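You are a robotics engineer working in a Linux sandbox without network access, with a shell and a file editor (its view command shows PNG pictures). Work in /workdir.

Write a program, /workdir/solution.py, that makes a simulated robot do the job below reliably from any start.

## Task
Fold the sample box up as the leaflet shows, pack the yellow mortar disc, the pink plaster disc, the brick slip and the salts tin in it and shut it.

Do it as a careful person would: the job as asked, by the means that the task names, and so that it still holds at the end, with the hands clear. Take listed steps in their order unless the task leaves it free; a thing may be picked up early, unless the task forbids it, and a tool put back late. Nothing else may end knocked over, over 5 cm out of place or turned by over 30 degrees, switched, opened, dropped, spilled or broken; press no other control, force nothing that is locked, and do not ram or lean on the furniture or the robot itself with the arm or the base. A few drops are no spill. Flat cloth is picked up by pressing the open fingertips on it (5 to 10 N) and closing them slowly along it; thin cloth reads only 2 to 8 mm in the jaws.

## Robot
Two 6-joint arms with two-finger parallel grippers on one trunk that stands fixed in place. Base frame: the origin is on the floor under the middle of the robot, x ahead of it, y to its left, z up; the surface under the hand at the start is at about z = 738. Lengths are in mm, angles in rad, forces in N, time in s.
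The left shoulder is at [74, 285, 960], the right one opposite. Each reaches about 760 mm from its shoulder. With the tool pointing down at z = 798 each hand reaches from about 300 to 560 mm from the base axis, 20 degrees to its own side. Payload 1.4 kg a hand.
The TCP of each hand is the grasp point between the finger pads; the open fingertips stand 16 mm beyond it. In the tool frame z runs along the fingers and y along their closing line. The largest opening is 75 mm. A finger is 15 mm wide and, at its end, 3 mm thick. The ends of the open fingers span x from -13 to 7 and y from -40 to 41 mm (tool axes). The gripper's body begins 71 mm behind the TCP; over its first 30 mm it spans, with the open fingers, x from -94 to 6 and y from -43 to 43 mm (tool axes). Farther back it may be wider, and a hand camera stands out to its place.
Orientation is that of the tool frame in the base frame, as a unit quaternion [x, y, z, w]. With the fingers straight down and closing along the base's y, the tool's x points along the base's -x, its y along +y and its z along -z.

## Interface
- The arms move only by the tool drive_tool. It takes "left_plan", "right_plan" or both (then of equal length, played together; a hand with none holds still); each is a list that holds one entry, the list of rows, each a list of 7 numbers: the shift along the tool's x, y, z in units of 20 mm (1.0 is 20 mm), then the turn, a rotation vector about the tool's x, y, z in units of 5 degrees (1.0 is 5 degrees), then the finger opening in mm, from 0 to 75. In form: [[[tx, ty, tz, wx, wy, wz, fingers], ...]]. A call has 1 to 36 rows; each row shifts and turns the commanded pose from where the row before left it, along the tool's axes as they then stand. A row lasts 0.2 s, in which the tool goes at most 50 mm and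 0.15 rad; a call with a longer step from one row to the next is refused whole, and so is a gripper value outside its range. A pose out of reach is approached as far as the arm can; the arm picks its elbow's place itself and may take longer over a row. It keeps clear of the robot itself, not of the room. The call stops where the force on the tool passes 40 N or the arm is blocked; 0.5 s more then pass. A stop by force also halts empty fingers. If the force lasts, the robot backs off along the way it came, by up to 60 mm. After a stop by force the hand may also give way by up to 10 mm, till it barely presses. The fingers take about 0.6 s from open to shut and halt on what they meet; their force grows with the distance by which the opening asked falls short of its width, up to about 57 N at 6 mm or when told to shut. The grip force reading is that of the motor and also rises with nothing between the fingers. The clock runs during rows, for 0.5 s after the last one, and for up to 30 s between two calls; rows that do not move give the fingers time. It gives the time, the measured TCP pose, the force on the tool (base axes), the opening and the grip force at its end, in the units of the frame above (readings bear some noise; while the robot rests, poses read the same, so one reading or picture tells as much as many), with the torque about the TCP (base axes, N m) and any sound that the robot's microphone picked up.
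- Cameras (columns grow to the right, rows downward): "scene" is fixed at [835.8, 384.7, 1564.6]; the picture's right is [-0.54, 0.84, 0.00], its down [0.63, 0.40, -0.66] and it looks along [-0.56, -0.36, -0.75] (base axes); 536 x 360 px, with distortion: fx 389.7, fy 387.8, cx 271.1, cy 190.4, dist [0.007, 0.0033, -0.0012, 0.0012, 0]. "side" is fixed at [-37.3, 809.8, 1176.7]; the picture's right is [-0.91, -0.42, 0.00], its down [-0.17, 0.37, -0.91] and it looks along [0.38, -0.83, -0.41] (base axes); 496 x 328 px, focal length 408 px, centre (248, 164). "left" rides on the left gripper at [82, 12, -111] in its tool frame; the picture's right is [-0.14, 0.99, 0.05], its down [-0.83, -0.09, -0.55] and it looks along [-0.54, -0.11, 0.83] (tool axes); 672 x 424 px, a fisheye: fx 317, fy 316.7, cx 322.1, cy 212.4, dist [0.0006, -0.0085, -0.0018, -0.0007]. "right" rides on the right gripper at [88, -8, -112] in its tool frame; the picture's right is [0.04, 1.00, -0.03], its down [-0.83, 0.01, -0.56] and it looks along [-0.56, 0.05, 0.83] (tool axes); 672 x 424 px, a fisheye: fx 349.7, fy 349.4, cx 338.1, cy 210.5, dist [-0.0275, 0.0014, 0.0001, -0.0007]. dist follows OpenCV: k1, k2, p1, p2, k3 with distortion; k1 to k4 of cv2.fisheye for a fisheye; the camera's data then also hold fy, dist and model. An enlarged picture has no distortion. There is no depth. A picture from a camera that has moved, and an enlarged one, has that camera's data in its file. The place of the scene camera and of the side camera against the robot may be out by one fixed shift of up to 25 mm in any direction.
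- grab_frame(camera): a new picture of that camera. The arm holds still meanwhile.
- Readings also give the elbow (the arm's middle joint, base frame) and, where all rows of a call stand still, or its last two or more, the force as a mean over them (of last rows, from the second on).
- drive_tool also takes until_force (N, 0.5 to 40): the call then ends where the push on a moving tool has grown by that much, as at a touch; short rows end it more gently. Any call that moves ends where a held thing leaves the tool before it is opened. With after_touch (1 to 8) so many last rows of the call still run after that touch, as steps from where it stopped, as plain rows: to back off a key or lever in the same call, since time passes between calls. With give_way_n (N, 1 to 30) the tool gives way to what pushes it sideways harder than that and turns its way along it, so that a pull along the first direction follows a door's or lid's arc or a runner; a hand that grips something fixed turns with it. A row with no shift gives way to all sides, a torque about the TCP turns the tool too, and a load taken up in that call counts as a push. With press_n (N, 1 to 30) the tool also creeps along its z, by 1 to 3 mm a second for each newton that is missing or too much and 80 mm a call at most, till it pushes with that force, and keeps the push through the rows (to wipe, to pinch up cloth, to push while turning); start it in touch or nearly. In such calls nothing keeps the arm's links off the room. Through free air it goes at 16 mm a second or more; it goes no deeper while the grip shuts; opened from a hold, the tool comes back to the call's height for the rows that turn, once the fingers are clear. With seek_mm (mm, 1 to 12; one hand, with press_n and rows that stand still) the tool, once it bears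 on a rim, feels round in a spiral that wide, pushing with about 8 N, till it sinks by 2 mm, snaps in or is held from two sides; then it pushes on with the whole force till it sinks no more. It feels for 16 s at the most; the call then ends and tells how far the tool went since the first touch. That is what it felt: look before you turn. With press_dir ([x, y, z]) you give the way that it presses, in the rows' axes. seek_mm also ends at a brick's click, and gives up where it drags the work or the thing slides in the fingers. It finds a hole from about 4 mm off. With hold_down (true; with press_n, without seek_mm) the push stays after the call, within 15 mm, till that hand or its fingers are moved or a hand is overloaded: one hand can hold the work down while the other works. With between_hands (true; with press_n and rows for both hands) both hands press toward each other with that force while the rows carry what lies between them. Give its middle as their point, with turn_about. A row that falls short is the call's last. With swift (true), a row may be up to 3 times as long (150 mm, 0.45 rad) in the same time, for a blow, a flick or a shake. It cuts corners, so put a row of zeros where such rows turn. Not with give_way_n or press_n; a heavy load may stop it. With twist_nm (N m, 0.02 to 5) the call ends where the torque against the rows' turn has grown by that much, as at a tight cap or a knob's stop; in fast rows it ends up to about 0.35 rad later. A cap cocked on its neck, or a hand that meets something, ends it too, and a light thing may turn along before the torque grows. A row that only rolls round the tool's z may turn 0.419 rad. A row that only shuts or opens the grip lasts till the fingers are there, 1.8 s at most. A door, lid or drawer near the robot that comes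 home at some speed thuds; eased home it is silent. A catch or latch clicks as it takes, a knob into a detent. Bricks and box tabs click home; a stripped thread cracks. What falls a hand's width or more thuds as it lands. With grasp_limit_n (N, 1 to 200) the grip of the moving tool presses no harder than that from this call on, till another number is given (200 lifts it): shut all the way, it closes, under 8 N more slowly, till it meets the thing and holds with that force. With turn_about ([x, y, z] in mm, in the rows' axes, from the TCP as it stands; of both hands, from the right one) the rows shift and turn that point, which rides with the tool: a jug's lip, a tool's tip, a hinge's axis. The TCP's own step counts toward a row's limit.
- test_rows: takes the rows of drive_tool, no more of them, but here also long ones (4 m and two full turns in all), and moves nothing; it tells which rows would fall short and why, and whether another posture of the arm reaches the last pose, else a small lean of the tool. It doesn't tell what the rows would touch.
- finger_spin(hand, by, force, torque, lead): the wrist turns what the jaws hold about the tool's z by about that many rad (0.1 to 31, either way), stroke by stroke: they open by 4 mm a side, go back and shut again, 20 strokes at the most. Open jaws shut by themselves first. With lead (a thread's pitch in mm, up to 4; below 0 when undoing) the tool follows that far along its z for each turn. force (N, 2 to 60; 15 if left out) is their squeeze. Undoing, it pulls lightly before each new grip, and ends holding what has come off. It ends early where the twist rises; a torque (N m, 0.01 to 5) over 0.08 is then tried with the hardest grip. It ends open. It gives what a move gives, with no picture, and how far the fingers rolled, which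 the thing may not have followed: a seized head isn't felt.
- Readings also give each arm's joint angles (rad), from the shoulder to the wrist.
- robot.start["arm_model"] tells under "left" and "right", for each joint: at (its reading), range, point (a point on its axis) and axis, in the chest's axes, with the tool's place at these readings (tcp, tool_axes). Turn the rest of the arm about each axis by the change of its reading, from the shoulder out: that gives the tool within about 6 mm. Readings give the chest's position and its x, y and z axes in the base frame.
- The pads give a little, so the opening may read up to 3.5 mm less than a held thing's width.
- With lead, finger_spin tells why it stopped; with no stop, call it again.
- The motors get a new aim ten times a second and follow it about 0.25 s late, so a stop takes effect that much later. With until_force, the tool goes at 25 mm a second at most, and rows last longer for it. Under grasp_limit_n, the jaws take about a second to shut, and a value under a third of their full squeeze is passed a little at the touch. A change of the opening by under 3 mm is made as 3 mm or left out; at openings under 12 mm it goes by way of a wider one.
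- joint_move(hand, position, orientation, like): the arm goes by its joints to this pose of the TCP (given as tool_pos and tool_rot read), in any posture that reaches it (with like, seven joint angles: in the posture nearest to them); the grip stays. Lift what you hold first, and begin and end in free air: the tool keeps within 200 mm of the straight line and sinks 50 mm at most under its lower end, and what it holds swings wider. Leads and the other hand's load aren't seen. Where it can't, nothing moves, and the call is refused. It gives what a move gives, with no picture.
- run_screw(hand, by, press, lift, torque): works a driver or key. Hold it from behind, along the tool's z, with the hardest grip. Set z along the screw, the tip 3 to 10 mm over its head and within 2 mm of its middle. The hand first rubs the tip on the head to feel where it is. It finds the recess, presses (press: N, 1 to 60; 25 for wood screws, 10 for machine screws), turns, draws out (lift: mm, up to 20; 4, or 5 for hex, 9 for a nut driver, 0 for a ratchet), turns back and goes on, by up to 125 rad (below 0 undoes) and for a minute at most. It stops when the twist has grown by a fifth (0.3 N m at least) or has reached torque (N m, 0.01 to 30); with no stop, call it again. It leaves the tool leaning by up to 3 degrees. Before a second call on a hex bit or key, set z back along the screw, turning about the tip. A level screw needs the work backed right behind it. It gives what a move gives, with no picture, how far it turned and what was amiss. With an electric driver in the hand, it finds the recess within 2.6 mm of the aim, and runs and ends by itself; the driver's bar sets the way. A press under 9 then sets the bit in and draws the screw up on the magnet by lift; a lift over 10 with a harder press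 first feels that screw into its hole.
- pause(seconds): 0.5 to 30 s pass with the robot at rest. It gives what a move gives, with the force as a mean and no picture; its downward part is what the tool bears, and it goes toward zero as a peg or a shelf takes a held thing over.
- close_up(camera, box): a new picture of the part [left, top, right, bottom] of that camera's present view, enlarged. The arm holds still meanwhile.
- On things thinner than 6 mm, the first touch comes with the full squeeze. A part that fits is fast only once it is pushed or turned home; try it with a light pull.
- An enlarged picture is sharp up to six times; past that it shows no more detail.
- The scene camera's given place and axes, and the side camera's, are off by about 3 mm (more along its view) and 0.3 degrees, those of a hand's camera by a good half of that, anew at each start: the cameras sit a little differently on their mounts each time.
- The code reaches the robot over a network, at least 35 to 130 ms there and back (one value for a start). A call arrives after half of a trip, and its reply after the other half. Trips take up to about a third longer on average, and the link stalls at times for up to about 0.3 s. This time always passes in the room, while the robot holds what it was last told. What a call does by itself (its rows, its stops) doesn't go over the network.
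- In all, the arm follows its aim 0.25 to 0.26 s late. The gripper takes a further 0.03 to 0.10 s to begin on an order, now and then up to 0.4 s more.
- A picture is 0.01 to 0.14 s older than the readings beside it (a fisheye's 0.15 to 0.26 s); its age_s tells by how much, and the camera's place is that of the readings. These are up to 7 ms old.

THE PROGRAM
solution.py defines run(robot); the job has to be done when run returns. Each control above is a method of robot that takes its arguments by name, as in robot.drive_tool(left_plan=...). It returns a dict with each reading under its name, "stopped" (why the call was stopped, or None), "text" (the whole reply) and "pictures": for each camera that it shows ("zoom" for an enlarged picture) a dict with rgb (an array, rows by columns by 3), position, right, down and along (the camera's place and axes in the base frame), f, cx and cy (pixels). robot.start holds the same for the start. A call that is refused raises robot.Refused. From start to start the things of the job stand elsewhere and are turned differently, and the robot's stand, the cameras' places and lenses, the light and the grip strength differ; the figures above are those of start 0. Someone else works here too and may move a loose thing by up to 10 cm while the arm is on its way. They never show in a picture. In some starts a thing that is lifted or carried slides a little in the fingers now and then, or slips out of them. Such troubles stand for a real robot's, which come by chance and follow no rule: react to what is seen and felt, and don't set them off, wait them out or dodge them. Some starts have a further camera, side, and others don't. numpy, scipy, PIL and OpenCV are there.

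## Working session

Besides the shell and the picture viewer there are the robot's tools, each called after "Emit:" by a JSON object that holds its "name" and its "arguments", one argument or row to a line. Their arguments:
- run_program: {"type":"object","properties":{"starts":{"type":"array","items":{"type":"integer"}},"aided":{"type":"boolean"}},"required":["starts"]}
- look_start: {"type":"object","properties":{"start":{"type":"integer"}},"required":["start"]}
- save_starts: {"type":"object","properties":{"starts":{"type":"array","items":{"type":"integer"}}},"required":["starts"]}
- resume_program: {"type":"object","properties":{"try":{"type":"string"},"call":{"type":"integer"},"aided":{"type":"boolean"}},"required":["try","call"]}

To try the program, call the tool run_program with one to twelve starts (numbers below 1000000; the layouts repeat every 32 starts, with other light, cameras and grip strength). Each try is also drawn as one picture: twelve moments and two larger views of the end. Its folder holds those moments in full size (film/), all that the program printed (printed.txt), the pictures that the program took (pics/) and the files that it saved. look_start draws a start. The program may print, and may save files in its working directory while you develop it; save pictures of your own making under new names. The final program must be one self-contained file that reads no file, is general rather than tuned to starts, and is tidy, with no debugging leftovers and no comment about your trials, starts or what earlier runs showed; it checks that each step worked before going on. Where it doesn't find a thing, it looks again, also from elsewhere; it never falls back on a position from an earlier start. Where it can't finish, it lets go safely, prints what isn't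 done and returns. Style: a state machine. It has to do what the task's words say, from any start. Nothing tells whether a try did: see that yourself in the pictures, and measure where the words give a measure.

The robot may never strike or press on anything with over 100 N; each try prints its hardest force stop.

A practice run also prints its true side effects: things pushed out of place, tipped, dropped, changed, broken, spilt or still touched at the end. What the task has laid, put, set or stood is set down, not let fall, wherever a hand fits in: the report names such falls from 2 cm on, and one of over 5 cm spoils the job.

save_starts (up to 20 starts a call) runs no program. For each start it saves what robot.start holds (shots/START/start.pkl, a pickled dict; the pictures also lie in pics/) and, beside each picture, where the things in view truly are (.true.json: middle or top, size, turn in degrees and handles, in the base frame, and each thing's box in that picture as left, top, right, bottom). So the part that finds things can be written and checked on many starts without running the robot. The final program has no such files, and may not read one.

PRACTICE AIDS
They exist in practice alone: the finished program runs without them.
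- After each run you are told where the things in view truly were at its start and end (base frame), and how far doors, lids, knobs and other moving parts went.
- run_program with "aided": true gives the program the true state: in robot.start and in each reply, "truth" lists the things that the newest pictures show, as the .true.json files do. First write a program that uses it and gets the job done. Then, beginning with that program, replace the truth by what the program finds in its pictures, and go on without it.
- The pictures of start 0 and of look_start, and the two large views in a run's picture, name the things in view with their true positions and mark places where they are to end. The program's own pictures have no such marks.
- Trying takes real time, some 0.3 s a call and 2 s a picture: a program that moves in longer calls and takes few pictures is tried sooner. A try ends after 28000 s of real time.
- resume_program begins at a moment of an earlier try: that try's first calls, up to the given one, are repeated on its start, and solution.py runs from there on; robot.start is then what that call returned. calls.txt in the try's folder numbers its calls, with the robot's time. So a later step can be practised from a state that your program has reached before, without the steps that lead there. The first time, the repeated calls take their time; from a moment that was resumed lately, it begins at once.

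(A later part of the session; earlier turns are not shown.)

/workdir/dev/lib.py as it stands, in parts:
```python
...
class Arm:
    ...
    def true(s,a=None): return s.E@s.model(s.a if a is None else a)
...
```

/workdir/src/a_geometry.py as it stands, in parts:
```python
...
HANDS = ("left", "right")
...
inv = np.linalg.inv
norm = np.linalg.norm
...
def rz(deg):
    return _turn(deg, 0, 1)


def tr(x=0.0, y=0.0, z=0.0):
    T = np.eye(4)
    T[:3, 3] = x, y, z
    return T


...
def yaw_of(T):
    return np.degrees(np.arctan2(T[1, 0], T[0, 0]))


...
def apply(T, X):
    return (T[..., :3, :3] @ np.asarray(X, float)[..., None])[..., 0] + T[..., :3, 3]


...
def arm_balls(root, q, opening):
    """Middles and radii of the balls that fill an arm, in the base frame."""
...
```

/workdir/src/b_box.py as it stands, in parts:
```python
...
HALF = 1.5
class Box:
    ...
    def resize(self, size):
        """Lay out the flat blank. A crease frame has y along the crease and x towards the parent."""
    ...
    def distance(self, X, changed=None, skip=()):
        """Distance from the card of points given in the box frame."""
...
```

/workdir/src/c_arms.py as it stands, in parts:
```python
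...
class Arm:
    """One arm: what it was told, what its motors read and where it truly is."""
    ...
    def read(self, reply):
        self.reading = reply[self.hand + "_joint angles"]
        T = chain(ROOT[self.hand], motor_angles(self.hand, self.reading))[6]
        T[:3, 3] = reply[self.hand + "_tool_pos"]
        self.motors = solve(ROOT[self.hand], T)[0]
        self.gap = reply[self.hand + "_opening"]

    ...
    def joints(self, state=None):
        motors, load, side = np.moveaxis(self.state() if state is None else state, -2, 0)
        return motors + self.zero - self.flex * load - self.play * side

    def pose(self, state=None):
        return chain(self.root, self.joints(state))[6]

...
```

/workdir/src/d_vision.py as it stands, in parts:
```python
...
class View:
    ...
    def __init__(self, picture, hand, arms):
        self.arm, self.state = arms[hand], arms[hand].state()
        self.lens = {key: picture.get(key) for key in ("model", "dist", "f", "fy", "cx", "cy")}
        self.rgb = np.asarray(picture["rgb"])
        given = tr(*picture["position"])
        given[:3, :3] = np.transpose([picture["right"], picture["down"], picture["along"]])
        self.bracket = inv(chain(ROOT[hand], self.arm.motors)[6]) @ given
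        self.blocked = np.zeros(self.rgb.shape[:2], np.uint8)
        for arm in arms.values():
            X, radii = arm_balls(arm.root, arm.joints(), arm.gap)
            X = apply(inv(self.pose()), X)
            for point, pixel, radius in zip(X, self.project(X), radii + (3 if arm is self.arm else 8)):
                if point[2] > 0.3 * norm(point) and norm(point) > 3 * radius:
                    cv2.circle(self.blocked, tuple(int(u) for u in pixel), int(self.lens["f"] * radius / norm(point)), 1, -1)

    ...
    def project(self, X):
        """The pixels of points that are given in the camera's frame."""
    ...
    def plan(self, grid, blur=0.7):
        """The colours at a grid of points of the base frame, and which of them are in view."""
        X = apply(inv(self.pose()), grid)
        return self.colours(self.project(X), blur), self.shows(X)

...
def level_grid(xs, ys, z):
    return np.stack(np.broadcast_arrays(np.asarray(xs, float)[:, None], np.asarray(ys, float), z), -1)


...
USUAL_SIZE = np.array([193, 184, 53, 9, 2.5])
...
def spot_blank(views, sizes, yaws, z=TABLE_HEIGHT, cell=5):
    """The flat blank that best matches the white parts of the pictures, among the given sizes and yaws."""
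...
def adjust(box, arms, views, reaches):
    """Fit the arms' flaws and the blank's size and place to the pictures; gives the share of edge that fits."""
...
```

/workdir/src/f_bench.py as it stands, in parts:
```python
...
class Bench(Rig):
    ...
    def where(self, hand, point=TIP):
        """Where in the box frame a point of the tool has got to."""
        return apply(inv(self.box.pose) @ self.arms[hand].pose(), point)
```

Emit:
{"name": "run_program", "arguments": {
  "starts": [1,3,5,10,14,19],
  "aided": true
}}

```text
start 1: the program ran to its end; ended at 50 s after 27 calls; force stops 0; side effects: none; picture: runs/060_start1/film.png
truly, at the start (base frame, mm): sample box middle [336.0, 193.0, 741.0], turned 17.0 degrees; yellow mortar disc middle [358.0, -335.0, 749.0], turned 167.0 degrees; sample box inside top [336.0, 194.0, 743.0], turned 17.0 degrees; pink plaster disc middle [448.0, -155.0, 749.0], turned -20.0 degrees; brick slip middle [455.0, 5.0, 752.0], turned 9.0 degrees; salts tin middle [271.0, -141.0, 750.0], turned -53.0 degrees; sample box front wall middle [372.0, 76.0, 741.0], turned to -0.0 degrees (shut 90.0, open 0.0); sample box left front ear middle [260.0, 46.0, 742.0], turned to -0.0 degrees (shut 90.0, open 0.0); sample box wall top middle [381.0, 47.0, 741.0], turned to -0.0 degrees (shut 90.0, open 0.0); sample box inner wall middle [390.0, 18.0, 741.0], turned to -0.0 degrees (shut 90.0, open 0.0); sample box left side middle [225.0, 158.0, 742.0], turned to -0.0 degrees (shut 90.0, open 0.0); sample box right front ear middle [482.0, 114.0, 741.0], turned to 0.0 degrees (shut 90.0, open 0.0); sample box right side middle [447.0, 227.0, 741.0], turned to 0.0 degrees (shut 90.0, open 0.0); sample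 box back wall middle [300.0, 309.0, 741.0], turned to 0.0 degrees (shut 90.0, open 0.0); sample box left back ear middle [190.0, 273.0, 742.0], turned to -0.0 degrees (shut 90.0, open 0.0); sample box right back ear middle [412.0, 341.0, 741.0], turned to 0.0 degrees (shut 90.0, open 0.0)
truly, at the end (base frame, mm): sample box middle [336.0, 193.0, 741.0], turned 17.0 degrees; yellow mortar disc middle [358.0, -335.0, 749.0], turned 167.0 degrees; sample box inside top [336.0, 194.0, 743.0], turned 17.0 degrees; pink plaster disc middle [448.0, -155.0, 749.0], turned -20.0 degrees; brick slip middle [455.0, 5.0, 752.0], turned 9.0 degrees; salts tin middle [271.0, -141.0, 750.0], turned -53.0 degrees; sample box left side middle [225.0, 158.0, 742.0], turned to -0.0 degrees (shut 90.0, open 0.0); sample box left front ear middle [260.0, 46.0, 742.0], turned to -0.0 degrees (shut 90.0, open 0.0); sample box front wall middle [372.0, 76.0, 741.0], turned to -0.0 degrees (shut 90.0, open 0.0); sample box left back ear middle [190.0, 273.0, 742.0], turned to -0.0 degrees (shut 90.0, open 0.0); sample box wall top middle [381.0, 47.0, 741.0], turned to -0.0 degrees (shut 90.0, open 0.0); sample box back wall middle [300.0, 309.0, 741.0], turned to 0.0 degrees (shut 90.0, open 0.0); sample box inner wall middle [390.0, 18.0, 741.0], turned to -0.0 degrees (shut 90.0, open 0.0); sample box right side middle [447.0, 227.0, 741.0], turned to 0.0 degrees (shut 90.0, open 0.0); sample box right front ear middle [482.0, 114.0, 741.0], turned to 0.0 degrees (shut 90.0, open 0.0); sample box right back ear middle [412.0, 341.0, 741.0], turned to 0.0 degrees (shut 90.0, open 0.0)
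truly, parts that move: sample box front wall turns from 90 (shut) to 0 (open) degrees: -0 at the start, -0 to -0 on the way, -0 at the end; sample box left front ear turns from 90 (shut) to 0 (open) degrees: -0 at the start, -0 to -0 on the way, -0 at the end; sample box wall top turns from 90 (shut) to 0 (open) degrees: -0 at the start, -0 to -0 on the way, -0 at the end; sample box inner wall turns from 90 (shut) to 0 (open) degrees: -0 at the start, -0 to -0 on the way, -0 at the end; sample box left side turns from 90 (shut) to 0 (open) degrees: -0 at the start, -0 to -0 on the way, -0 at the end; sample box right front ear turns from 90 (shut) to 0 (open) degrees: 0 at the start, 0 to 0 on the way, 0 at the end; sample box right side turns from 90 (shut) to 0 (open) degrees: 0 at the start, 0 to 0 on the way, 0 at the end; sample box back wall turns from 90 (shut) to 0 (open) degrees: 0 at the start, 0 to 0 on the way, 0 at the end
10

start 3: the program ran to its end; ended at 49 s after 27 calls; force stops 0; side effects: none; picture: runs/060_start3/film.png
truly, at the start (base frame, mm): sample box middle [276.0, 236.0, 734.0], turned 19.0 degrees; yellow mortar disc middle [409.0, -129.0, 742.0], turned 162.0 degrees; sample box inside top [276.0, 238.0, 736.0], turned 19.0 degrees; pink plaster disc middle [309.0, -147.0, 742.0], turned -144.0 degrees; brick slip middle [426.0, 38.0, 743.0], turned -173.0 degrees; salts tin middle [481.0, -83.0, 742.0], turned 80.0 degrees; sample box front wall middle [315.0, 121.0, 734.0], turned to -0.0 degrees (shut 90.0, open 0.0); sample box inner wall middle [333.0, 68.0, 734.0], turned to 0.0 degrees (shut 90.0, open 0.0); sample box wall top middle [324.0, 94.0, 734.0], turned to -0.0 degrees (shut 90.0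, open 0.0); sample box left front ear middle [197.0, 79.0, 734.0], turned to -0.0 degrees (shut 90.0, open 0.0); sample box right front ear middle [434.0, 159.0, 734.0], turned to -0.0 degrees (shut 90.0, open 0.0); sample box left side middle [158.0, 196.0, 734.0], turned to 0.0 degrees (shut 90.0, open 0.0); sample box right side middle [395.0, 276.0, 734.0], turned to 0.0 degrees (shut 90.0, open 0.0); sample box back wall middle [237.0, 351.0, 734.0], turned to -0.0 degrees (shut 90.0, open 0.0); sample box left back ear middle [119.0, 310.0, 734.0], turned to 0.0 degrees (shut 90.0, open 0.0); sample box right back ear middle [356.0, 390.0, 734.0], turned to 0.0 degrees (shut 90.0, open 0.0)
truly, at the end (base frame, mm): sample box middle [276.0, 236.0, 734.0], turned 19.0 degrees; yellow mortar disc middle [409.0, -129.0, 742.0], turned 162.0 degrees; sample box inside top [276.0, 238.0, 736.0], turned 19.0 degrees; pink plaster disc middle [309.0, -147.0, 742.0], turned -144.0 degrees; brick slip middle [426.0, 38.0, 743.0], turned -173.0 degrees; salts tin middle [481.0, -83.0, 742.0], turned 80.0 degrees; sample box front wall middle [315.0, 121.0, 734.0], turned to -0.0 degrees (shut 90.0, open 0.0); sample box left front ear middle [197.0, 79.0, 734.0], turned to -0.0 degrees (shut 90.0, open 0.0); sample box wall top middle [324.0, 94.0, 734.0], turned to -0.0 degrees (shut 90.0, open 0.0); sample box left side middle [158.0, 196.0, 734.0], turned to 0.0 degrees (shut 90.0, open 0.0); sample box inner wall middle [333.0, 68.0, 734.0], turned to 0.0 degrees (shut 90.0, open 0.0); sample box right front ear middle [434.0, 159.0, 734.0], turned to -0.0 degrees (shut 90.0, open 0.0); sample box right side middle [395.0, 276.0, 734.0], turned to 0.0 degrees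 (shut 90.0, open 0.0); sample box back wall middle [237.0, 351.0, 734.0], turned to -0.0 degrees (shut 90.0, open 0.0); sample box left back ear middle [119.0, 310.0, 734.0], turned to 0.0 degrees (shut 90.0, open 0.0); sample box right back ear middle [356.0, 390.0, 734.0], turned to 0.0 degrees (shut 90.0, open 0.0)
truly, parts that move: sample box front wall turns from 90 (shut) to 0 (open) degrees: -0 at the start, -0 to -0 on the way, -0 at the end; sample box inner wall turns from 90 (shut) to 0 (open) degrees: 0 at the start, 0 to 0 on the way, 0 at the end; sample box wall top turns from 90 (shut) to 0 (open) degrees: -0 at the start, -0 to -0 on the way, -0 at the end; sample box left front ear turns from 90 (shut) to 0 (open) degrees: -0 at the start, -0 to -0 on the way, -0 at the end; sample box right front ear turns from 90 (shut) to 0 (open) degrees: -0 at the start, -0 to -0 on the way, -0 at the end; sample box left side turns from 90 (shut) to 0 (open) degrees: 0 at the start, 0 to 0 on the way, 0 at the end; sample box right side turns from 90 (shut) to 0 (open) degrees: 0 at the start, 0 to 0 on the way, 0 at the end; sample box back wall turns from 90 (shut) to 0 (open) degrees: -0 at the start, -0 to -0 on the way, -0 at the end
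10

start 5: the program ran to its end; ended at 51 s after 27 calls; force stops 0; side effects: none; picture: runs/060_start5/film.png
truly, at the start (base frame, mm): sample box middle [354.0, 36.0, 734.0], turned 17.0 degrees; yellow mortar disc middle [345.0, -464.0, 742.0], turned -93.0 degrees; sample box inside top [354.0, 38.0, 735.0], turned 17.0 degrees; pink plaster disc middle [269.0, -212.0, 742.0], turned 38.0 degrees; brick slip middle [338.0, -301.0, 741.0], turned -80.0 degrees; salts tin middle [379.0, -228.0, 741.0], turned -31.0 degrees; sample box left side middle [233.0, 0.0, 734.0], turned to 0.0 degrees (shut 90.0, open 0.0); sample box left front ear middle [270.0, -120.0, 734.0], turned to -0.0 degrees (shut 90.0, open 0.0); sample box left back ear middle [197.0, 119.0, 734.0], turned to 0.0 degrees (shut 90.0, open 0.0); sample box front wall middle [391.0, -86.0, 734.0], turned to -0.0 degrees (shut 90.0, open 0.0); sample box back wall middle [317.0, 158.0, 734.0], turned to -0.0 degrees (shut 90.0, open 0.0); sample box wall top middle [400.0, -116.0, 734.0], turned to -0.0 degrees (shut 90.0, open 0.0); sample box inner wall middle [409.0, -145.0, 734.0], turned to -0.0 degrees (shut 90.0, open 0.0); sample box right side middle [475.0, 73.0, 734.0], turned to 0.0 degrees (shut 90.0, open 0.0); sample box right front ear middle [511.0, -47.0, 734.0], turned to -0.0 degrees (shut 90.0, open 0.0); sample box right back ear middle [438.0, 193.0, 734.0], turned to 0.0 degrees (shut 90.0, open 0.0)
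truly, at the end (base frame, mm): sample box middle [354.0, 36.0, 734.0], turned 17.0 degrees; yellow mortar disc middle [345.0, -464.0, 742.0], turned -93.0 degrees; sample box inside top [354.0, 38.0, 735.0], turned 17.0 degrees; pink plaster disc middle [269.0, -212.0, 742.0], turned 38.0 degrees; brick slip middle [338.0, -301.0, 741.0], turned -80.0 degrees; salts tin middle [379.0, -228.0, 741.0], turned -31.0 degrees; sample box left front ear middle [270.0, -120.0, 734.0], turned to -0.0 degrees (shut 90.0, open 0.0); sample box left back ear middle [197.0, 119.0, 734.0], turned to 0.0 degrees (shut 90.0, open 0.0); sample box back wall middle [317.0, 158.0, 734.0], turned to -0.0 degrees (shut 90.0, open 0.0); sample box left lid wing middle [170.0, 245.0, 734.0], turned to 0.0 degrees (shut 90.0, open 0.0); sample box left side middle [233.0, 0.0, 734.0], turned to 0.0 degrees (shut 90.0, open 0.0); sample box lid middle [281.0, 275.0, 734.0], turned to 0.0 degrees (shut 90.0, open 0.0); sample box front wall middle [391.0, -86.0, 734.0], turned to -0.0 degrees (shut 90.0, open 0.0); sample box wall top middle [400.0, -116.0, 734.0], turned to -0.0 degrees (shut 90.0, open 0.0); sample box inner wall middle [409.0, -145.0, 734.0], turned to -0.0 degrees (shut 90.0, open 0.0); sample box right back ear middle [438.0, 193.0, 734.0], turned to 0.0 degrees (shut 90.0, open 0.0)
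truly, parts that move: sample box left side turns from 90 (shut) to 0 (open) degrees: 0 at the start, 0 to 0 on the way, 0 at the end; sample box left front ear turns from 90 (shut) to 0 (open) degrees: -0 at the start, -0 to -0 on the way, -0 at the end; sample box left back ear turns from 90 (shut) to 0 (open) degrees: 0 at the start, 0 to 0 on the way, 0 at the end; sample box front wall turns from 90 (shut) to 0 (open) degrees: -0 at the start, -0 to -0 on the way, -0 at the end; sample box back wall turns from 90 (shut) to 0 (open) degrees: -0 at the start, -0 to -0 on the way, -0 at the end; sample box wall top turns from 90 (shut) to 0 (open) degrees: -0 at the start, -0 to -0 on the way, -0 at the end; sample box inner wall turns from 90 (shut) to 0 (open) degrees: -0 at the start, -0 to -0 on the way, -0 at the end; sample box right side turns from 90 (shut) to 0 (open) degrees: 0 at the start, 0 to 0 on the way, 0 at the end
10

start 10: the program ran to its end; ended at 50 s after 27 calls; force stops 0; side effects: none; picture: runs/060_start10/film.png
truly, at the start (base frame, mm): sample box middle [485.0, 269.0, 747.0], turned 14.0 degrees; yellow mortar disc middle [704.0, 51.0, 754.0], turned -86.0 degrees; sample box inside top [485.0, 270.0, 748.0], turned 14.0 degrees; pink plaster disc middle [478.0, -128.0, 754.0], turned 21.0 degrees; brick slip middle [542.0, 0.0, 755.0], turned 13.0 degrees; salts tin middle [417.0, 14.0, 755.0], turned 43.0 degrees; sample box left side middle [371.0, 239.0, 747.0], turned to 0.0 degrees (shut 90.0, open 0.0); sample box left front ear middle [400.0, 126.0, 747.0], turned to -0.0 degrees (shut 90.0, open 0.0); sample box left back ear middle [341.0, 353.0, 747.0], turned to 0.0 degrees (shut 90.0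, open 0.0); sample box front wall middle [515.0, 154.0, 747.0], turned to -0.0 degrees (shut 90.0, open 0.0); sample box wall top middle [522.0, 126.0, 747.0], turned to -0.0 degrees (shut 90.0, open 0.0); sample box inner wall middle [529.0, 99.0, 747.0], turned to -0.0 degrees (shut 90.0, open 0.0); sample box back wall middle [456.0, 383.0, 747.0], turned to -0.0 degrees (shut 90.0, open 0.0); sample box left lid wing middle [322.0, 469.0, 747.0], turned to 0.0 degrees (shut 90.0, open 0.0); sample box right side middle [600.0, 298.0, 747.0], turned to 0.0 degrees (shut 90.0, open 0.0); sample box lid middle [428.0, 492.0, 747.0], turned to 0.0 degrees (shut 90.0, open 0.0)
truly, at the end (base frame, mm): sample box middle [485.0, 269.0, 747.0], turned 14.0 degrees; yellow mortar disc middle [704.0, 51.0, 754.0], turned -86.0 degrees; sample box inside top [485.0, 270.0, 748.0], turned 14.0 degrees; pink plaster disc middle [478.0, -128.0, 754.0], turned 21.0 degrees; brick slip middle [542.0, 0.0, 755.0], turned 13.0 degrees; salts tin middle [417.0, 14.0, 755.0], turned 43.0 degrees; sample box left front ear middle [400.0, 126.0, 747.0], turned to -0.0 degrees (shut 90.0, open 0.0); sample box left side middle [371.0, 239.0, 747.0], turned to 0.0 degrees (shut 90.0, open 0.0); sample box left back ear middle [341.0, 353.0, 747.0], turned to 0.0 degrees (shut 90.0, open 0.0); sample box front wall middle [515.0, 154.0, 747.0], turned to -0.0 degrees (shut 90.0, open 0.0); sample box wall top middle [522.0, 126.0, 747.0], turned to -0.0 degrees (shut 90.0, open 0.0); sample box inner wall middle [529.0, 99.0, 747.0], turned to -0.0 degrees (shut 90.0, open 0.0); sample box back wall middle [456.0, 383.0, 747.0], turned to -0.0 degrees (shut 90.0, open 0.0); sample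 box left lid wing middle [322.0, 469.0, 747.0], turned to 0.0 degrees (shut 90.0, open 0.0); sample box right front ear middle [629.0, 185.0, 747.0], turned to -0.0 degrees (shut 90.0, open 0.0); sample box right side middle [600.0, 298.0, 747.0], turned to 0.0 degrees (shut 90.0, open 0.0)
truly, parts that move: sample box left side turns from 90 (shut) to 0 (open) degrees: 0 at the start, 0 to 0 on the way, 0 at the end; sample box left front ear turns from 90 (shut) to 0 (open) degrees: -0 at the start, -0 to -0 on the way, -0 at the end; sample box left back ear turns from 90 (shut) to 0 (open) degrees: 0 at the start, 0 to 0 on the way, 0 at the end; sample box front wall turns from 90 (shut) to 0 (open) degrees: -0 at the start, -0 to -0 on the way, -0 at the end; sample box wall top turns from 90 (shut) to 0 (open) degrees: -0 at the start, -0 to -0 on the way, -0 at the end; sample box inner wall turns from 90 (shut) to 0 (open) degrees: -0 at the start, -0 to -0 on the way, -0 at the end; sample box back wall turns from 90 (shut) to 0 (open) degrees: -0 at the start, -0 to -0 on the way, -0 at the end; sample box left lid wing turns from 90 (shut) to 0 (open) degrees: 0 at the start, 0 to 0 on the way, 0 at the end
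10

start 14: the program ran to its end; ended at 49 s after 27 calls; force stops 0; side effects: none; picture: runs/060_start14/film.png
truly, at the start (base frame, mm): sample box middle [530.0, 278.0, 739.0], turned 51.0 degrees; yellow mortar disc middle [547.0, -6.0, 747.0], turned -93.0 degrees; sample box inside top [529.0, 279.0, 740.0], turned 51.0 degrees; pink plaster disc middle [451.0, -127.0, 747.0], turned -64.0 degrees; brick slip middle [642.0, -121.0, 747.0], turned -8.0 degrees; salts tin middle [555.0, -326.0, 747.0], turned -88.0 degrees; sample box left back ear middle [362.0, 268.0, 739.0], turned to 0.0 degrees (shut 90.0, open 0.0); sample box left side middle [459.0, 190.0, 739.0], turned to 0.0 degrees (shut 90.0, open 0.0); sample box left lid wing middle [272.0, 353.0, 739.0], turned to 0.0 degrees (shut 90.0, open 0.0); sample box back wall middle [433.0, 357.0, 739.0], turned to -0.0 degrees (shut 90.0, open 0.0); sample box left front ear middle [555.0, 113.0, 739.0], turned to -0.0 degrees (shut 90.0, open 0.0); sample box lid middle [339.0, 432.0, 739.0], turned to -0.0 degrees (shut 90.0, open 0.0); sample box front wall middle [628.0, 200.0, 739.0], turned to -0.0 degrees (shut 90.0, open 0.0); sample box wall top middle [651.0, 182.0, 739.0], turned to -0.0 degrees (shut 90.0, open 0.0); sample box right back ear middle [504.0, 445.0, 739.0], turned to 0.0 degrees (shut 90.0, open 0.0); sample box right side middle [601.0, 367.0, 739.0], turned to -0.0 degrees (shut 90.0, open 0.0)
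truly, at the end (base frame, mm): sample box middle [530.0, 278.0, 739.0], turned 51.0 degrees; yellow mortar disc middle [547.0, -6.0, 747.0], turned -93.0 degrees; sample box inside top [529.0, 279.0, 740.0], turned 51.0 degrees; pink plaster disc middle [451.0, -127.0, 747.0], turned -64.0 degrees; brick slip middle [642.0, -121.0, 747.0], turned -8.0 degrees; salts tin middle [555.0, -326.0, 747.0], turned -88.0 degrees; sample box left back ear middle [362.0, 268.0, 739.0], turned to 0.0 degrees (shut 90.0, open 0.0); sample box left lid wing middle [272.0, 353.0, 739.0], turned to 0.0 degrees (shut 90.0, open 0.0); sample box left side middle [459.0, 190.0, 739.0], turned to 0.0 degrees (shut 90.0, open 0.0); sample box back wall middle [433.0, 357.0, 739.0], turned to -0.0 degrees (shut 90.0, open 0.0); sample box lid middle [339.0, 432.0, 739.0], turned to -0.0 degrees (shut 90.0, open 0.0); sample box left front ear middle [555.0, 113.0, 739.0], turned to -0.0 degrees (shut 90.0, open 0.0); sample box lid flap middle [249.0, 504.0, 739.0], turned to 0.0 degrees (shut 90.0, open 0.0)
truly, parts that move: sample box left back ear turns from 90 (shut) to 0 (open) degrees: 0 at the start, 0 to 0 on the way, 0 at the end; sample box left side turns from 90 (shut) to 0 (open) degrees: 0 at the start, 0 to 0 on the way, 0 at the end; sample box left lid wing turns from 90 (shut) to 0 (open) degrees: 0 at the start, 0 to 0 on the way, 0 at the end; sample box back wall turns from 90 (shut) to 0 (open) degrees: -0 at the start, -0 to -0 on the way, -0 at the end; sample box left front ear turns from 90 (shut) to 0 (open) degrees: -0 at the start, -0 to -0 on the way, -0 at the end; sample box lid turns from 90 (shut) to 0 (open) degrees: -0 at the start, -0 to -0 on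 the way, -0 at the end; sample box front wall turns from 90 (shut) to 0 (open) degrees: -0 at the start, -0 to -0 on the way, -0 at the end; sample box wall top turns from 90 (shut) to 0 (open) degrees: -0 at the start, -0 to -0 on the way, -0 at the end
10

start 19: the program ran to its end; ended at 52 s after 27 calls; force stops 0; side effects: none; picture: runs/060_start19/film.png
truly, at the start (base frame, mm): sample box middle [511.0, 37.0, 738.0], turned 5.0 degrees; yellow mortar disc middle [547.0, -335.0, 746.0], turned -20.0 degrees; sample box inside top [511.0, 39.0, 740.0], turned 5.0 degrees; pink plaster disc middle [570.0, -441.0, 746.0], turned 148.0 degrees; brick slip middle [598.0, -256.0, 745.0], turned -129.0 degrees; salts tin middle [447.0, -200.0, 746.0], turned 99.0 degrees; sample box left side middle [395.0, 27.0, 738.0], turned to 0.0 degrees (shut 90.0, open 0.0); sample box left back ear middle [384.0, 150.0, 738.0], turned to 0.0 degrees (shut 90.0, open 0.0); sample box left front ear middle [406.0, -96.0, 738.0], turned to -0.0 degrees (shut 90.0, open 0.0); sample box left lid wing middle [383.0, 273.0, 738.0], turned to 0.0 degrees (shut 90.0, open 0.0); sample box back wall middle [500.0, 161.0, 738.0], turned to -0.0 degrees (shut 90.0, open 0.0); sample box front wall middle [523.0, -87.0, 738.0], turned to -0.0 degrees (shut 90.0, open 0.0); sample box wall top middle [526.0, -116.0, 738.0], turned to -0.0 degrees (shut 90.0, open 0.0); sample box inner wall middle [528.0, -144.0, 738.0], turned to 0.0 degrees (shut 90.0, open 0.0); sample box lid middle [489.0, 280.0, 738.0], turned to 0.0 degrees (shut 90.0, open 0.0); sample box right side middle [628.0, 48.0, 738.0], turned to 0.0 degrees (shut 90.0, open 0.0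)
truly, at the end (base frame, mm): sample box middle [511.0, 37.0, 738.0], turned 5.0 degrees; yellow mortar disc middle [547.0, -335.0, 746.0], turned -20.0 degrees; sample box inside top [511.0, 39.0, 740.0], turned 5.0 degrees; pink plaster disc middle [570.0, -441.0, 746.0], turned 148.0 degrees; brick slip middle [598.0, -256.0, 745.0], turned -129.0 degrees; salts tin middle [447.0, -200.0, 746.0], turned 99.0 degrees; sample box left back ear middle [384.0, 150.0, 738.0], turned to 0.0 degrees (shut 90.0, open 0.0); sample box left front ear middle [406.0, -96.0, 738.0], turned to -0.0 degrees (shut 90.0, open 0.0); sample box left lid wing middle [383.0, 273.0, 738.0], turned to 0.0 degrees (shut 90.0, open 0.0); sample box left side middle [395.0, 27.0, 738.0], turned to 0.0 degrees (shut 90.0, open 0.0); sample box back wall middle [500.0, 161.0, 738.0], turned to -0.0 degrees (shut 90.0, open 0.0); sample box lid middle [489.0, 280.0, 738.0], turned to 0.0 degrees (shut 90.0, open 0.0); sample box wall top middle [526.0, -116.0, 738.0], turned to -0.0 degrees (shut 90.0, open 0.0); sample box front wall middle [523.0, -87.0, 738.0], turned to -0.0 degrees (shut 90.0, open 0.0); sample box inner wall middle [528.0, -144.0, 738.0], turned to 0.0 degrees (shut 90.0, open 0.0); sample box lid flap middle [479.0, 394.0, 738.0], turned to 0.0 degrees (shut 90.0, open 0.0)
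truly, parts that move: sample box left side turns from 90 (shut) to 0 (open) degrees: 0 at the start, 0 to 0 on the way, 0 at the end; sample box left back ear turns from 90 (shut) to 0 (open) degrees: 0 at the start, 0 to 0 on the way, 0 at the end; sample box left front ear turns from 90 (shut) to 0 (open) degrees: -0 at the start, -0 to -0 on the way, -0 at the end; sample box left lid wing turns from 90 (shut) to 0 (open) degrees: 0 at the start, 0 to 0 on the way, 0 at the end; sample box back wall turns from 90 (shut) to 0 (open) degrees: -0 at the start, -0 to -0 on the way, -0 at the end; sample box front wall turns from 90 (shut) to 0 (open) degrees: -0 at the start, -0 to -0 on the way, -0 at the end; sample box wall top turns from 90 (shut) to 0 (open) degrees: -0 at the start, -0 to -0 on the way, -0 at the end; sample box inner wall turns from 90 (shut) to 0 (open) degrees: 0 at the start, 0 to 0 on the way, 0 at the end
10
```

```bash
cd /workdir && cat > dev/L.py <<'EOF'
import glob,pickle,json,time,sys,os
os.environ['OMP_NUM_THREADS']='1'
for _f in sorted(glob.glob('/workdir/src/*.py')): exec(compile(open(_f).read(),_f,'exec'))
np.set_printoptions(precision=1,suppress=True,linewidth=220)
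def make(cls,d): o=cls.__new__(cls);o.__dict__.update(d);return o
def start(s): return pickle.load(open(f'/workdir/shots/{s%32}/start.pkl','rb'))
def truth0(s): return {t['name']:t for f in glob.glob(f'/workdir/shots/{s%32}/pics/*.true.json') for t in json.load(open(f))['things']}
def survey(s):
    T,V=pickle.load(open(f'runs/060_start{s}/survey.pkl','rb'));arms={h:Arm(h,start(s)) for h in HANDS}
    V=[make(View,{**v,'arm':arms[v['arm']]}) for v in V]
    b=spot_blank(V,[USUAL_SIZE*k for k in (.93,1,1.07)],range(-90,91,4));q=adjust(b,arms,V,(40,40,30,30,20,20,12,12,8,5,3,3))
    return T,arms,V,b,q
def tile(I,n,name='dev/m.png'):
    I=list(I)+[I[0]*0]*(-len(I)%n);cv2.imwrite(name,np.vstack([np.hstack(I[i:i+n]) for i in range(0,len(I),n)])[...,::-1])
EOF
cat > dev/t.py <<'EOF'
exec(open('dev/L.py').read());I=[]
for s in (1,3,5,10,14,19):
    t=time.time();T,arms,V,b,q=survey(s);B=T['sample box'];print(s,np.r_[b.pose[:3,3]-B['centre'],yaw_of(b.pose)-B['yaw']],b.size[:2]-B['size'][:2],b.size[2:],'%.2f %.1fs'%(q,time.time()-t),T.get('leaflet'))
    G=level_grid(np.arange(950,50,-2.6),np.arange(720,-640,-2.6),b.pose[2,3]);C,S=map(np.array,zip(*[v.plan(G) for v in V]));C[~S]=np.nan
    import warnings;warnings.simplefilter('ignore');I.append(np.nan_to_num(np.exp(np.nanmedian(C,0))-8).clip(0,255).astype(np.uint8))
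    if s==14: tile([cv2.resize(np.where(v.blocked[...,None],v.rgb//2+np.uint8([0,0,90]),v.rgb),None,fx=.55,fy=.55) for v in V],4,'dev/m2.png')
tile(I,3)
EOF
python3 dev/t.py
```

```text
1 [ 1.7 -5.5  4.1 -0.3] [-1.  -1.3] [54.1  8.8  1.3] 0.89 2.3s None
3 [-7.5  0.9  4.1  0.1] [0.4 0.5] [48.8  8.2  3.4] 0.79 1.6s None
5 [ 1.3  0.3  4.5 -0.4] [-0.5 -1. ] [55.6  8.6 -0.2] 0.93 1.6s None
10 [-7.9  1.9  0.6  0.2] [1.1 0.9] [51.1  8.7  3.2] 0.90 1.6s None
14 [-5.1 -3.7  4.6 -0.4] [-1.4 -2.6] [50.9  9.2  2.7] 0.86 1.7s None
19 [-1.9  9.9  4.3  1.3] [-0.9 -1.4] [51.2  9.1  3. ] 0.90 1.7s None
```

View /workdir/dev/m.png

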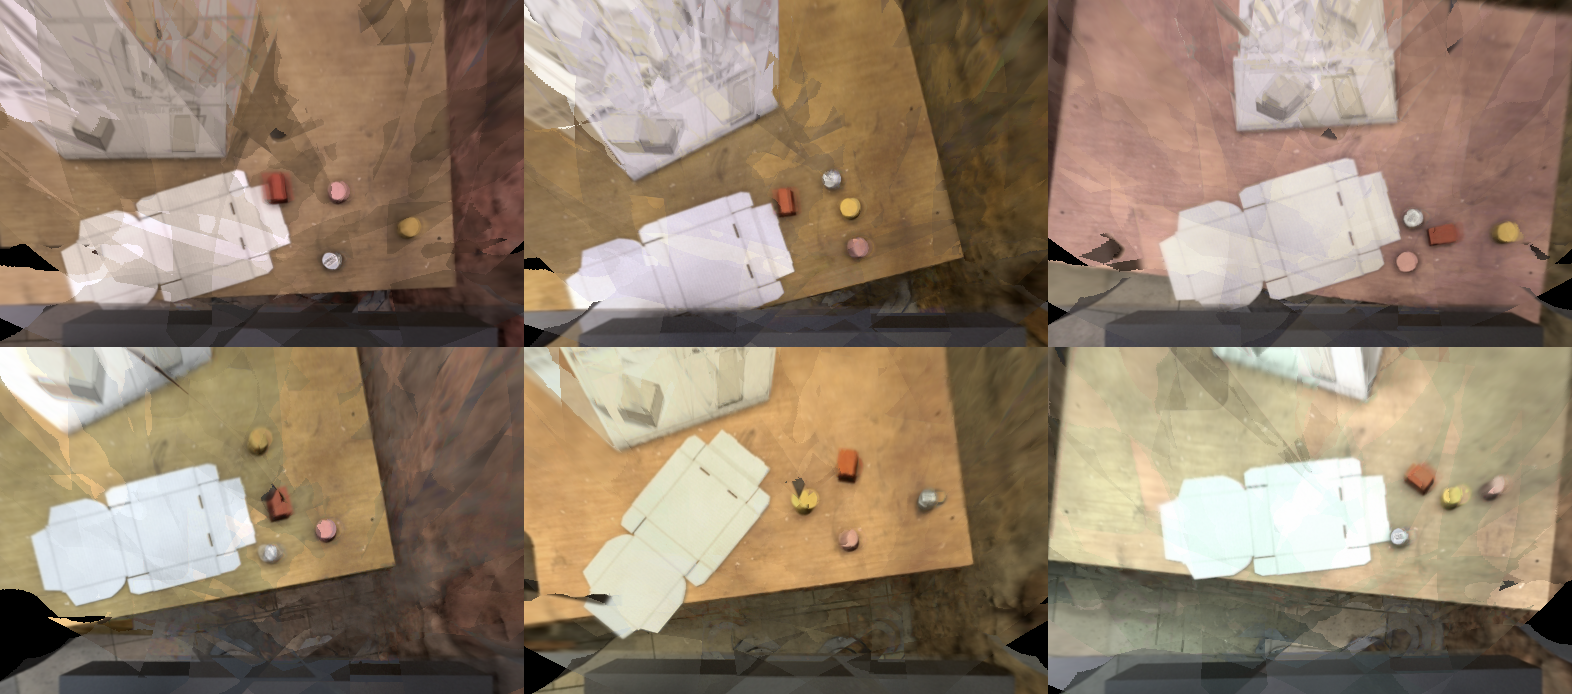

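View /workdir/dev/m2.png

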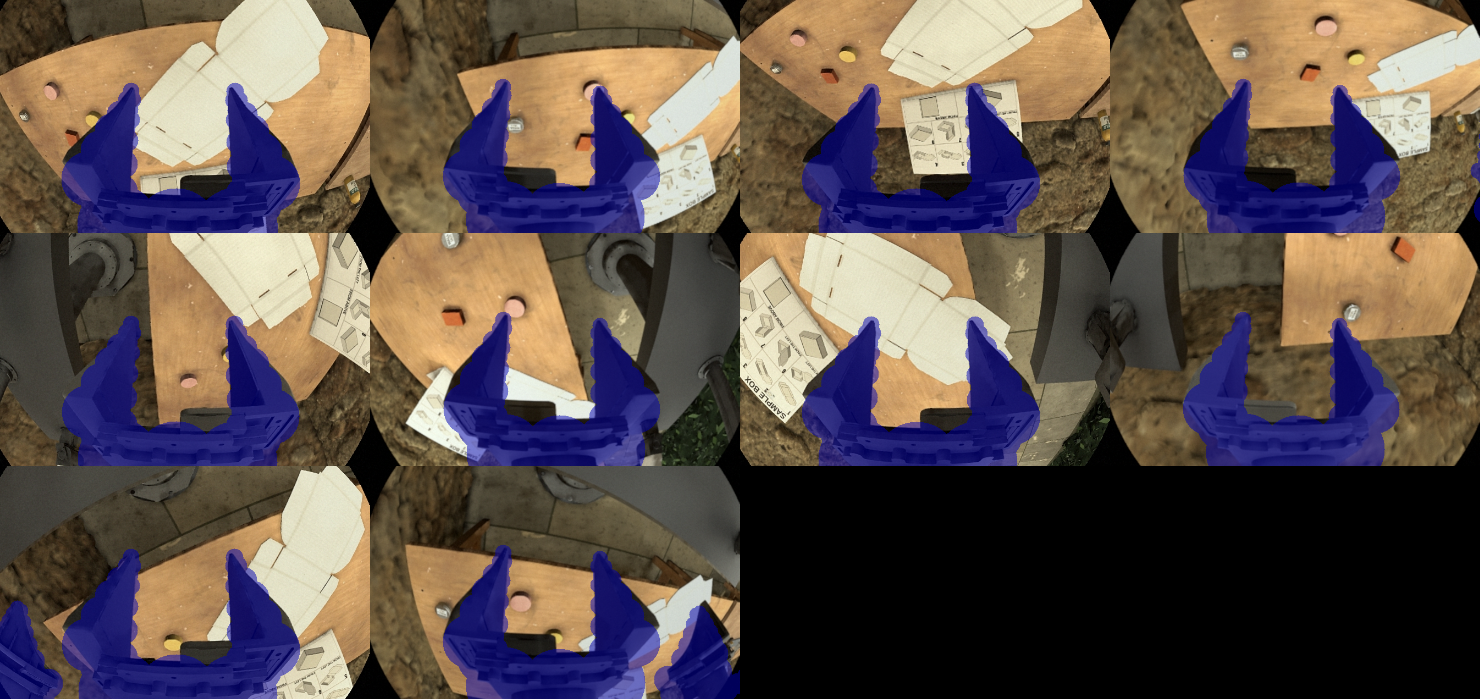

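```bash
cd /workdir && python3 - <<'EOF'
p='src/d_vision.py';s=open(p).read()
s=s.replace('radii + (3 if arm is self.arm else 8)','1.3 * radii + (2 if arm is self.arm else 8)').replace('norm(point) > 3 * radius','norm(point) > 2.5 * radius')
open(p,'w').write(s)
EOF
cat > src/e_things.py <<'EOF'
# --------------------------------------------------------------------------
# The table and the samples on it
# --------------------------------------------------------------------------

def tint(colours):
    """Red and blue against green, from logarithms: the same in light and in shade."""
    return colours[..., ::2] - colours[..., 1:2]


class Table:
    """The table's near and right edges, and what stands on it behind the blank."""
    CELL, TALL = 5, 290
    XS, YS = np.arange(100, 950, CELL), np.arange(-750, 800, CELL)

    def __init__(self, views, box):
        self.z = box.pose[2, 3] - HALF
        grid = level_grid(self.XS, self.YS, self.z)
        from_card = box.distance(apply(inv(box.pose), grid))
        looks, lit, bare = np.zeros((3,) + from_card.shape)
        for hand in HANDS:
            plans = [view.plan(grid, 1.5) for view in views if view.arm.hand == hand]
            top = np.median(np.vstack([colours[seen & (abs(from_card - 60) < 45)] for colours, seen in plans]), 0)
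            for colours, seen in plans:
                alike = seen & (norm(tint(colours - top), axis=-1) < 0.11)
                looks += seen
                bare += alike & (colours[..., 2] < top[2] + 0.3)
                lit += alike & (colours[..., 1] > top[1] - 0.4)
        vote = ((lit / np.maximum(looks, 1) - 0.4) * (looks > 0) * (from_card > 8) * (grid[..., 0] < 650))
        self.edges = self.find_edges(grid[..., :2], vote)
        strange = (bare < 0.25 * looks + 0.1) & (from_card > 8) & (self.inside(grid) > 60) & (grid[..., 0] > 420)
        strange = cv2.morphologyEx(cv2.medianBlur(strange.astype(np.uint8), 5), cv2.MORPH_CLOSE, np.ones((3, 3)))
        core = cv2.morphologyEx(strange, cv2.MORPH_OPEN, cv2.getStructuringElement(cv2.MORPH_ELLIPSE, (21, 21)))
        standing = strange & (cv2.distanceTransform(1 - core, cv2.DIST_L2, 5) < 7)
        self.free = np.minimum(self.CELL * cv2.distanceTransform(1 - standing, cv2.DIST_L2, 5), 1000)

    @staticmethod
    def find_edges(places, vote):
        """The near and the right edge, as rows of inward normal and offset."""
        best, edges = -np.inf, None
        for yaw in np.arange(-25, 25.1, 0.5):
            normals, total, offsets = rz(yaw)[:2, :2].T, 0, []
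            for normal, part in zip(normals, (places[..., 0] < 450, places[..., 1] < -200)):
                depth = places[part] @ normal
                order = np.argsort(-depth)
                gain = np.cumsum(vote[part][order])
                total += gain.max()
                offsets.append(depth[order][gain.argmax()])
            if total > best:
                best, edges = total, np.c_[normals, offsets]
        return edges

    def inside(self, X):
        """How far points lie within the table's edges."""
        return (X[..., :2] @ self.edges[:, :2].T - self.edges[:, 2]).min(-1)

    def room(self, X):
        """How far points are from what stands on the table."""
        cells = (X[..., :2] - (self.XS[0], self.YS[0])) / self.CELL
        beside = map_coordinates(self.free, np.moveaxis(cells, -1, 0), order=1, mode="nearest")
        return np.hypot(beside, np.maximum(X[..., 2] - self.z - self.TALL, 0))


EOF
cat >> dev/L.py <<'EOF'
def remask(v):
    X,r=arm_balls(v.arm.root,v.arm.joints(v.state),75.);X=apply(inv(v.pose()),X)
    for p,u,r in zip(X,v.project(X),1.3*r+2):
        if p[2]>.3*norm(p) and norm(p)>2.5*r: cv2.circle(v.blocked,tuple(int(a) for a in u),int(v.lens['f']*r/norm(p)),1,-1)
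def mosaic(V,b,tb=None,S={},c=2.6):
    import warnings;warnings.simplefilter('ignore')
    G=level_grid(np.arange(950,50,-c),np.arange(720,-640,-c),b.pose[2,3]);C,K=map(np.array,zip(*[v.plan(G) for v in V]));C[~K]=np.nan
    im=np.nan_to_num(np.exp(np.nanmedian(C,0))-8).clip(0,255).astype(np.uint8)
    if tb: im[abs(tb.inside(G))<2]=(0,255,0);im[abs(tb.room(G)-3)<2]=(255,0,0)
    for n,s in S.items(): G[...,2]=s.pose[2,3]-5;im[abs(s.distance(G)-6)<1.5]={'y':(255,255,0),'p':(255,0,255),'b':(255,0,0),'s':(0,255,255)}[n[0]]
    return im
EOF
cat > dev/t.py <<'EOF'
exec(open('dev/L.py').read());I=[];J=[]
for s in (1,3,5,10,14,19):
    T,arms,V,b,q=survey(s);[remask(v) for v in V];t=time.time();tb=Table(V,b);I.append(mosaic(V,b,tb));T={**truth0(s),**T}
    B=T['sample box'];E=b.pose@inv(tr(*B['centre'])@rz(B['yaw']));print(s,round(time.time()-t,1))
    for n in ('yellow mortar disc','pink plaster disc','brick slip','salts tin'):
        c=apply(E,T[n]['centre'])+[0,0,9];G=level_grid(c[0]+np.arange(60,-60,-1.2),c[1]+np.arange(60,-60,-1.2),c[2])
        P=sorted([(v.plan(G,.3),v) for v in V],key=lambda p:-p[0][1].mean()+norm(p[1].pose()[:2,3]-c[:2])/2000)[:4]
        J+=[(np.exp(p[0][0])-8).clip(0,255).astype(np.uint8) for p in P];o=[]
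        for (C,S),v in P[:4:3]:
            l=np.log(v.rgb.reshape(-1,3)+8.);w=np.median(l[l[:,2]>=np.percentile(l[:,2],96)],0);m=np.median(C[38:62,38:62].reshape(-1,3),0);o.append((100*np.r_[tint(m-w),(m-w)[1]]).astype(int))
        m=np.median(C[:8].reshape(-1,3),0);print('  ',n[:5],*o,'table',(100*np.r_[tint(m-w),(m-w)[1]]).astype(int))
tile(I,3);tile(J,16,'dev/m2.png')
EOF
python3 dev/t.py
```

```text
1 1.3
   yello [ 20 -51 -38] [ 18 -42 -50] table [ 15 -20 -88]
   pink  [ 28  -3 -43] [ 24  -2 -46] table [ 15 -20 -74]
   brick [ 68 -19 -92] [  62  -13 -102] table [ 15 -21 -66]
   salts [  2   0 -26] [  1  -2 -48] table [ 16 -23 -85]
3 1.2
   yello [ 19 -60 -26] [ 13 -53 -30] table [ 17 -34 -80]
   pink  [ 28  -6 -38] [ 24  -9 -44] table [ 18 -40 -78]
   brick [ 52 -36 -84] [ 60 -34 -80] table [ 20 -38 -59]
   salts [  2  -1 -18] [  0  -2 -23] table [ 18 -34 -74]
5 1.1
   yello [ 16 -45 -29] [ 16 -45 -23] table [ 25  -5 -71]
   pink  [ 25  -5 -37] [ 22  -3 -34] table [ 20  -4 -59]
   brick [ 52 -17 -96] [  54  -25 -106] table [ 22  -8 -71]
   salts [-3  2 -6] [  0  -1 -21] table [ 21  -9 -61]
10 1.2
   yello [ 19 -50 -41] [ 17 -49 -28] table [ 13 -37 -50]
   pink  [ 31  -5 -35] [ 27  -1 -42] table [ 15 -36 -59]
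   brick [ 55 -25 -86] [  16   -1 -192] table [   0    0 -196]
   salts [  1  -1 -17] [ 2 -1 -3] table [ 18 -37 -36]
14 1.1
   yello [ 13 -55  -9] [ 15 -51 -15] table [  22   -8 -124]
   pink  [ 25 -11 -22] [ 26  -3 -34] table [ 23 -26 -45]
   brick [ 60 -52 -73] [ 34 -17 -44] table [ 0  0 -7]
   salts [  3  -4 -21] [-22  30   7] table [  1   0 -17]
19 1.2
   yello [ 10 -47 -11] [  7 -46 -15] table [ 10 -22 -38]
   pink  [ 19  -7 -20] [ 22  -7 -89] table [   0    2 -125]
   brick [ 48 -34 -63] [ 47 -33 -65] table [ 14 -19 -32]
   salts [  0   1 -14] [ 0  0 -9] table [ 13 -17 -31]
```

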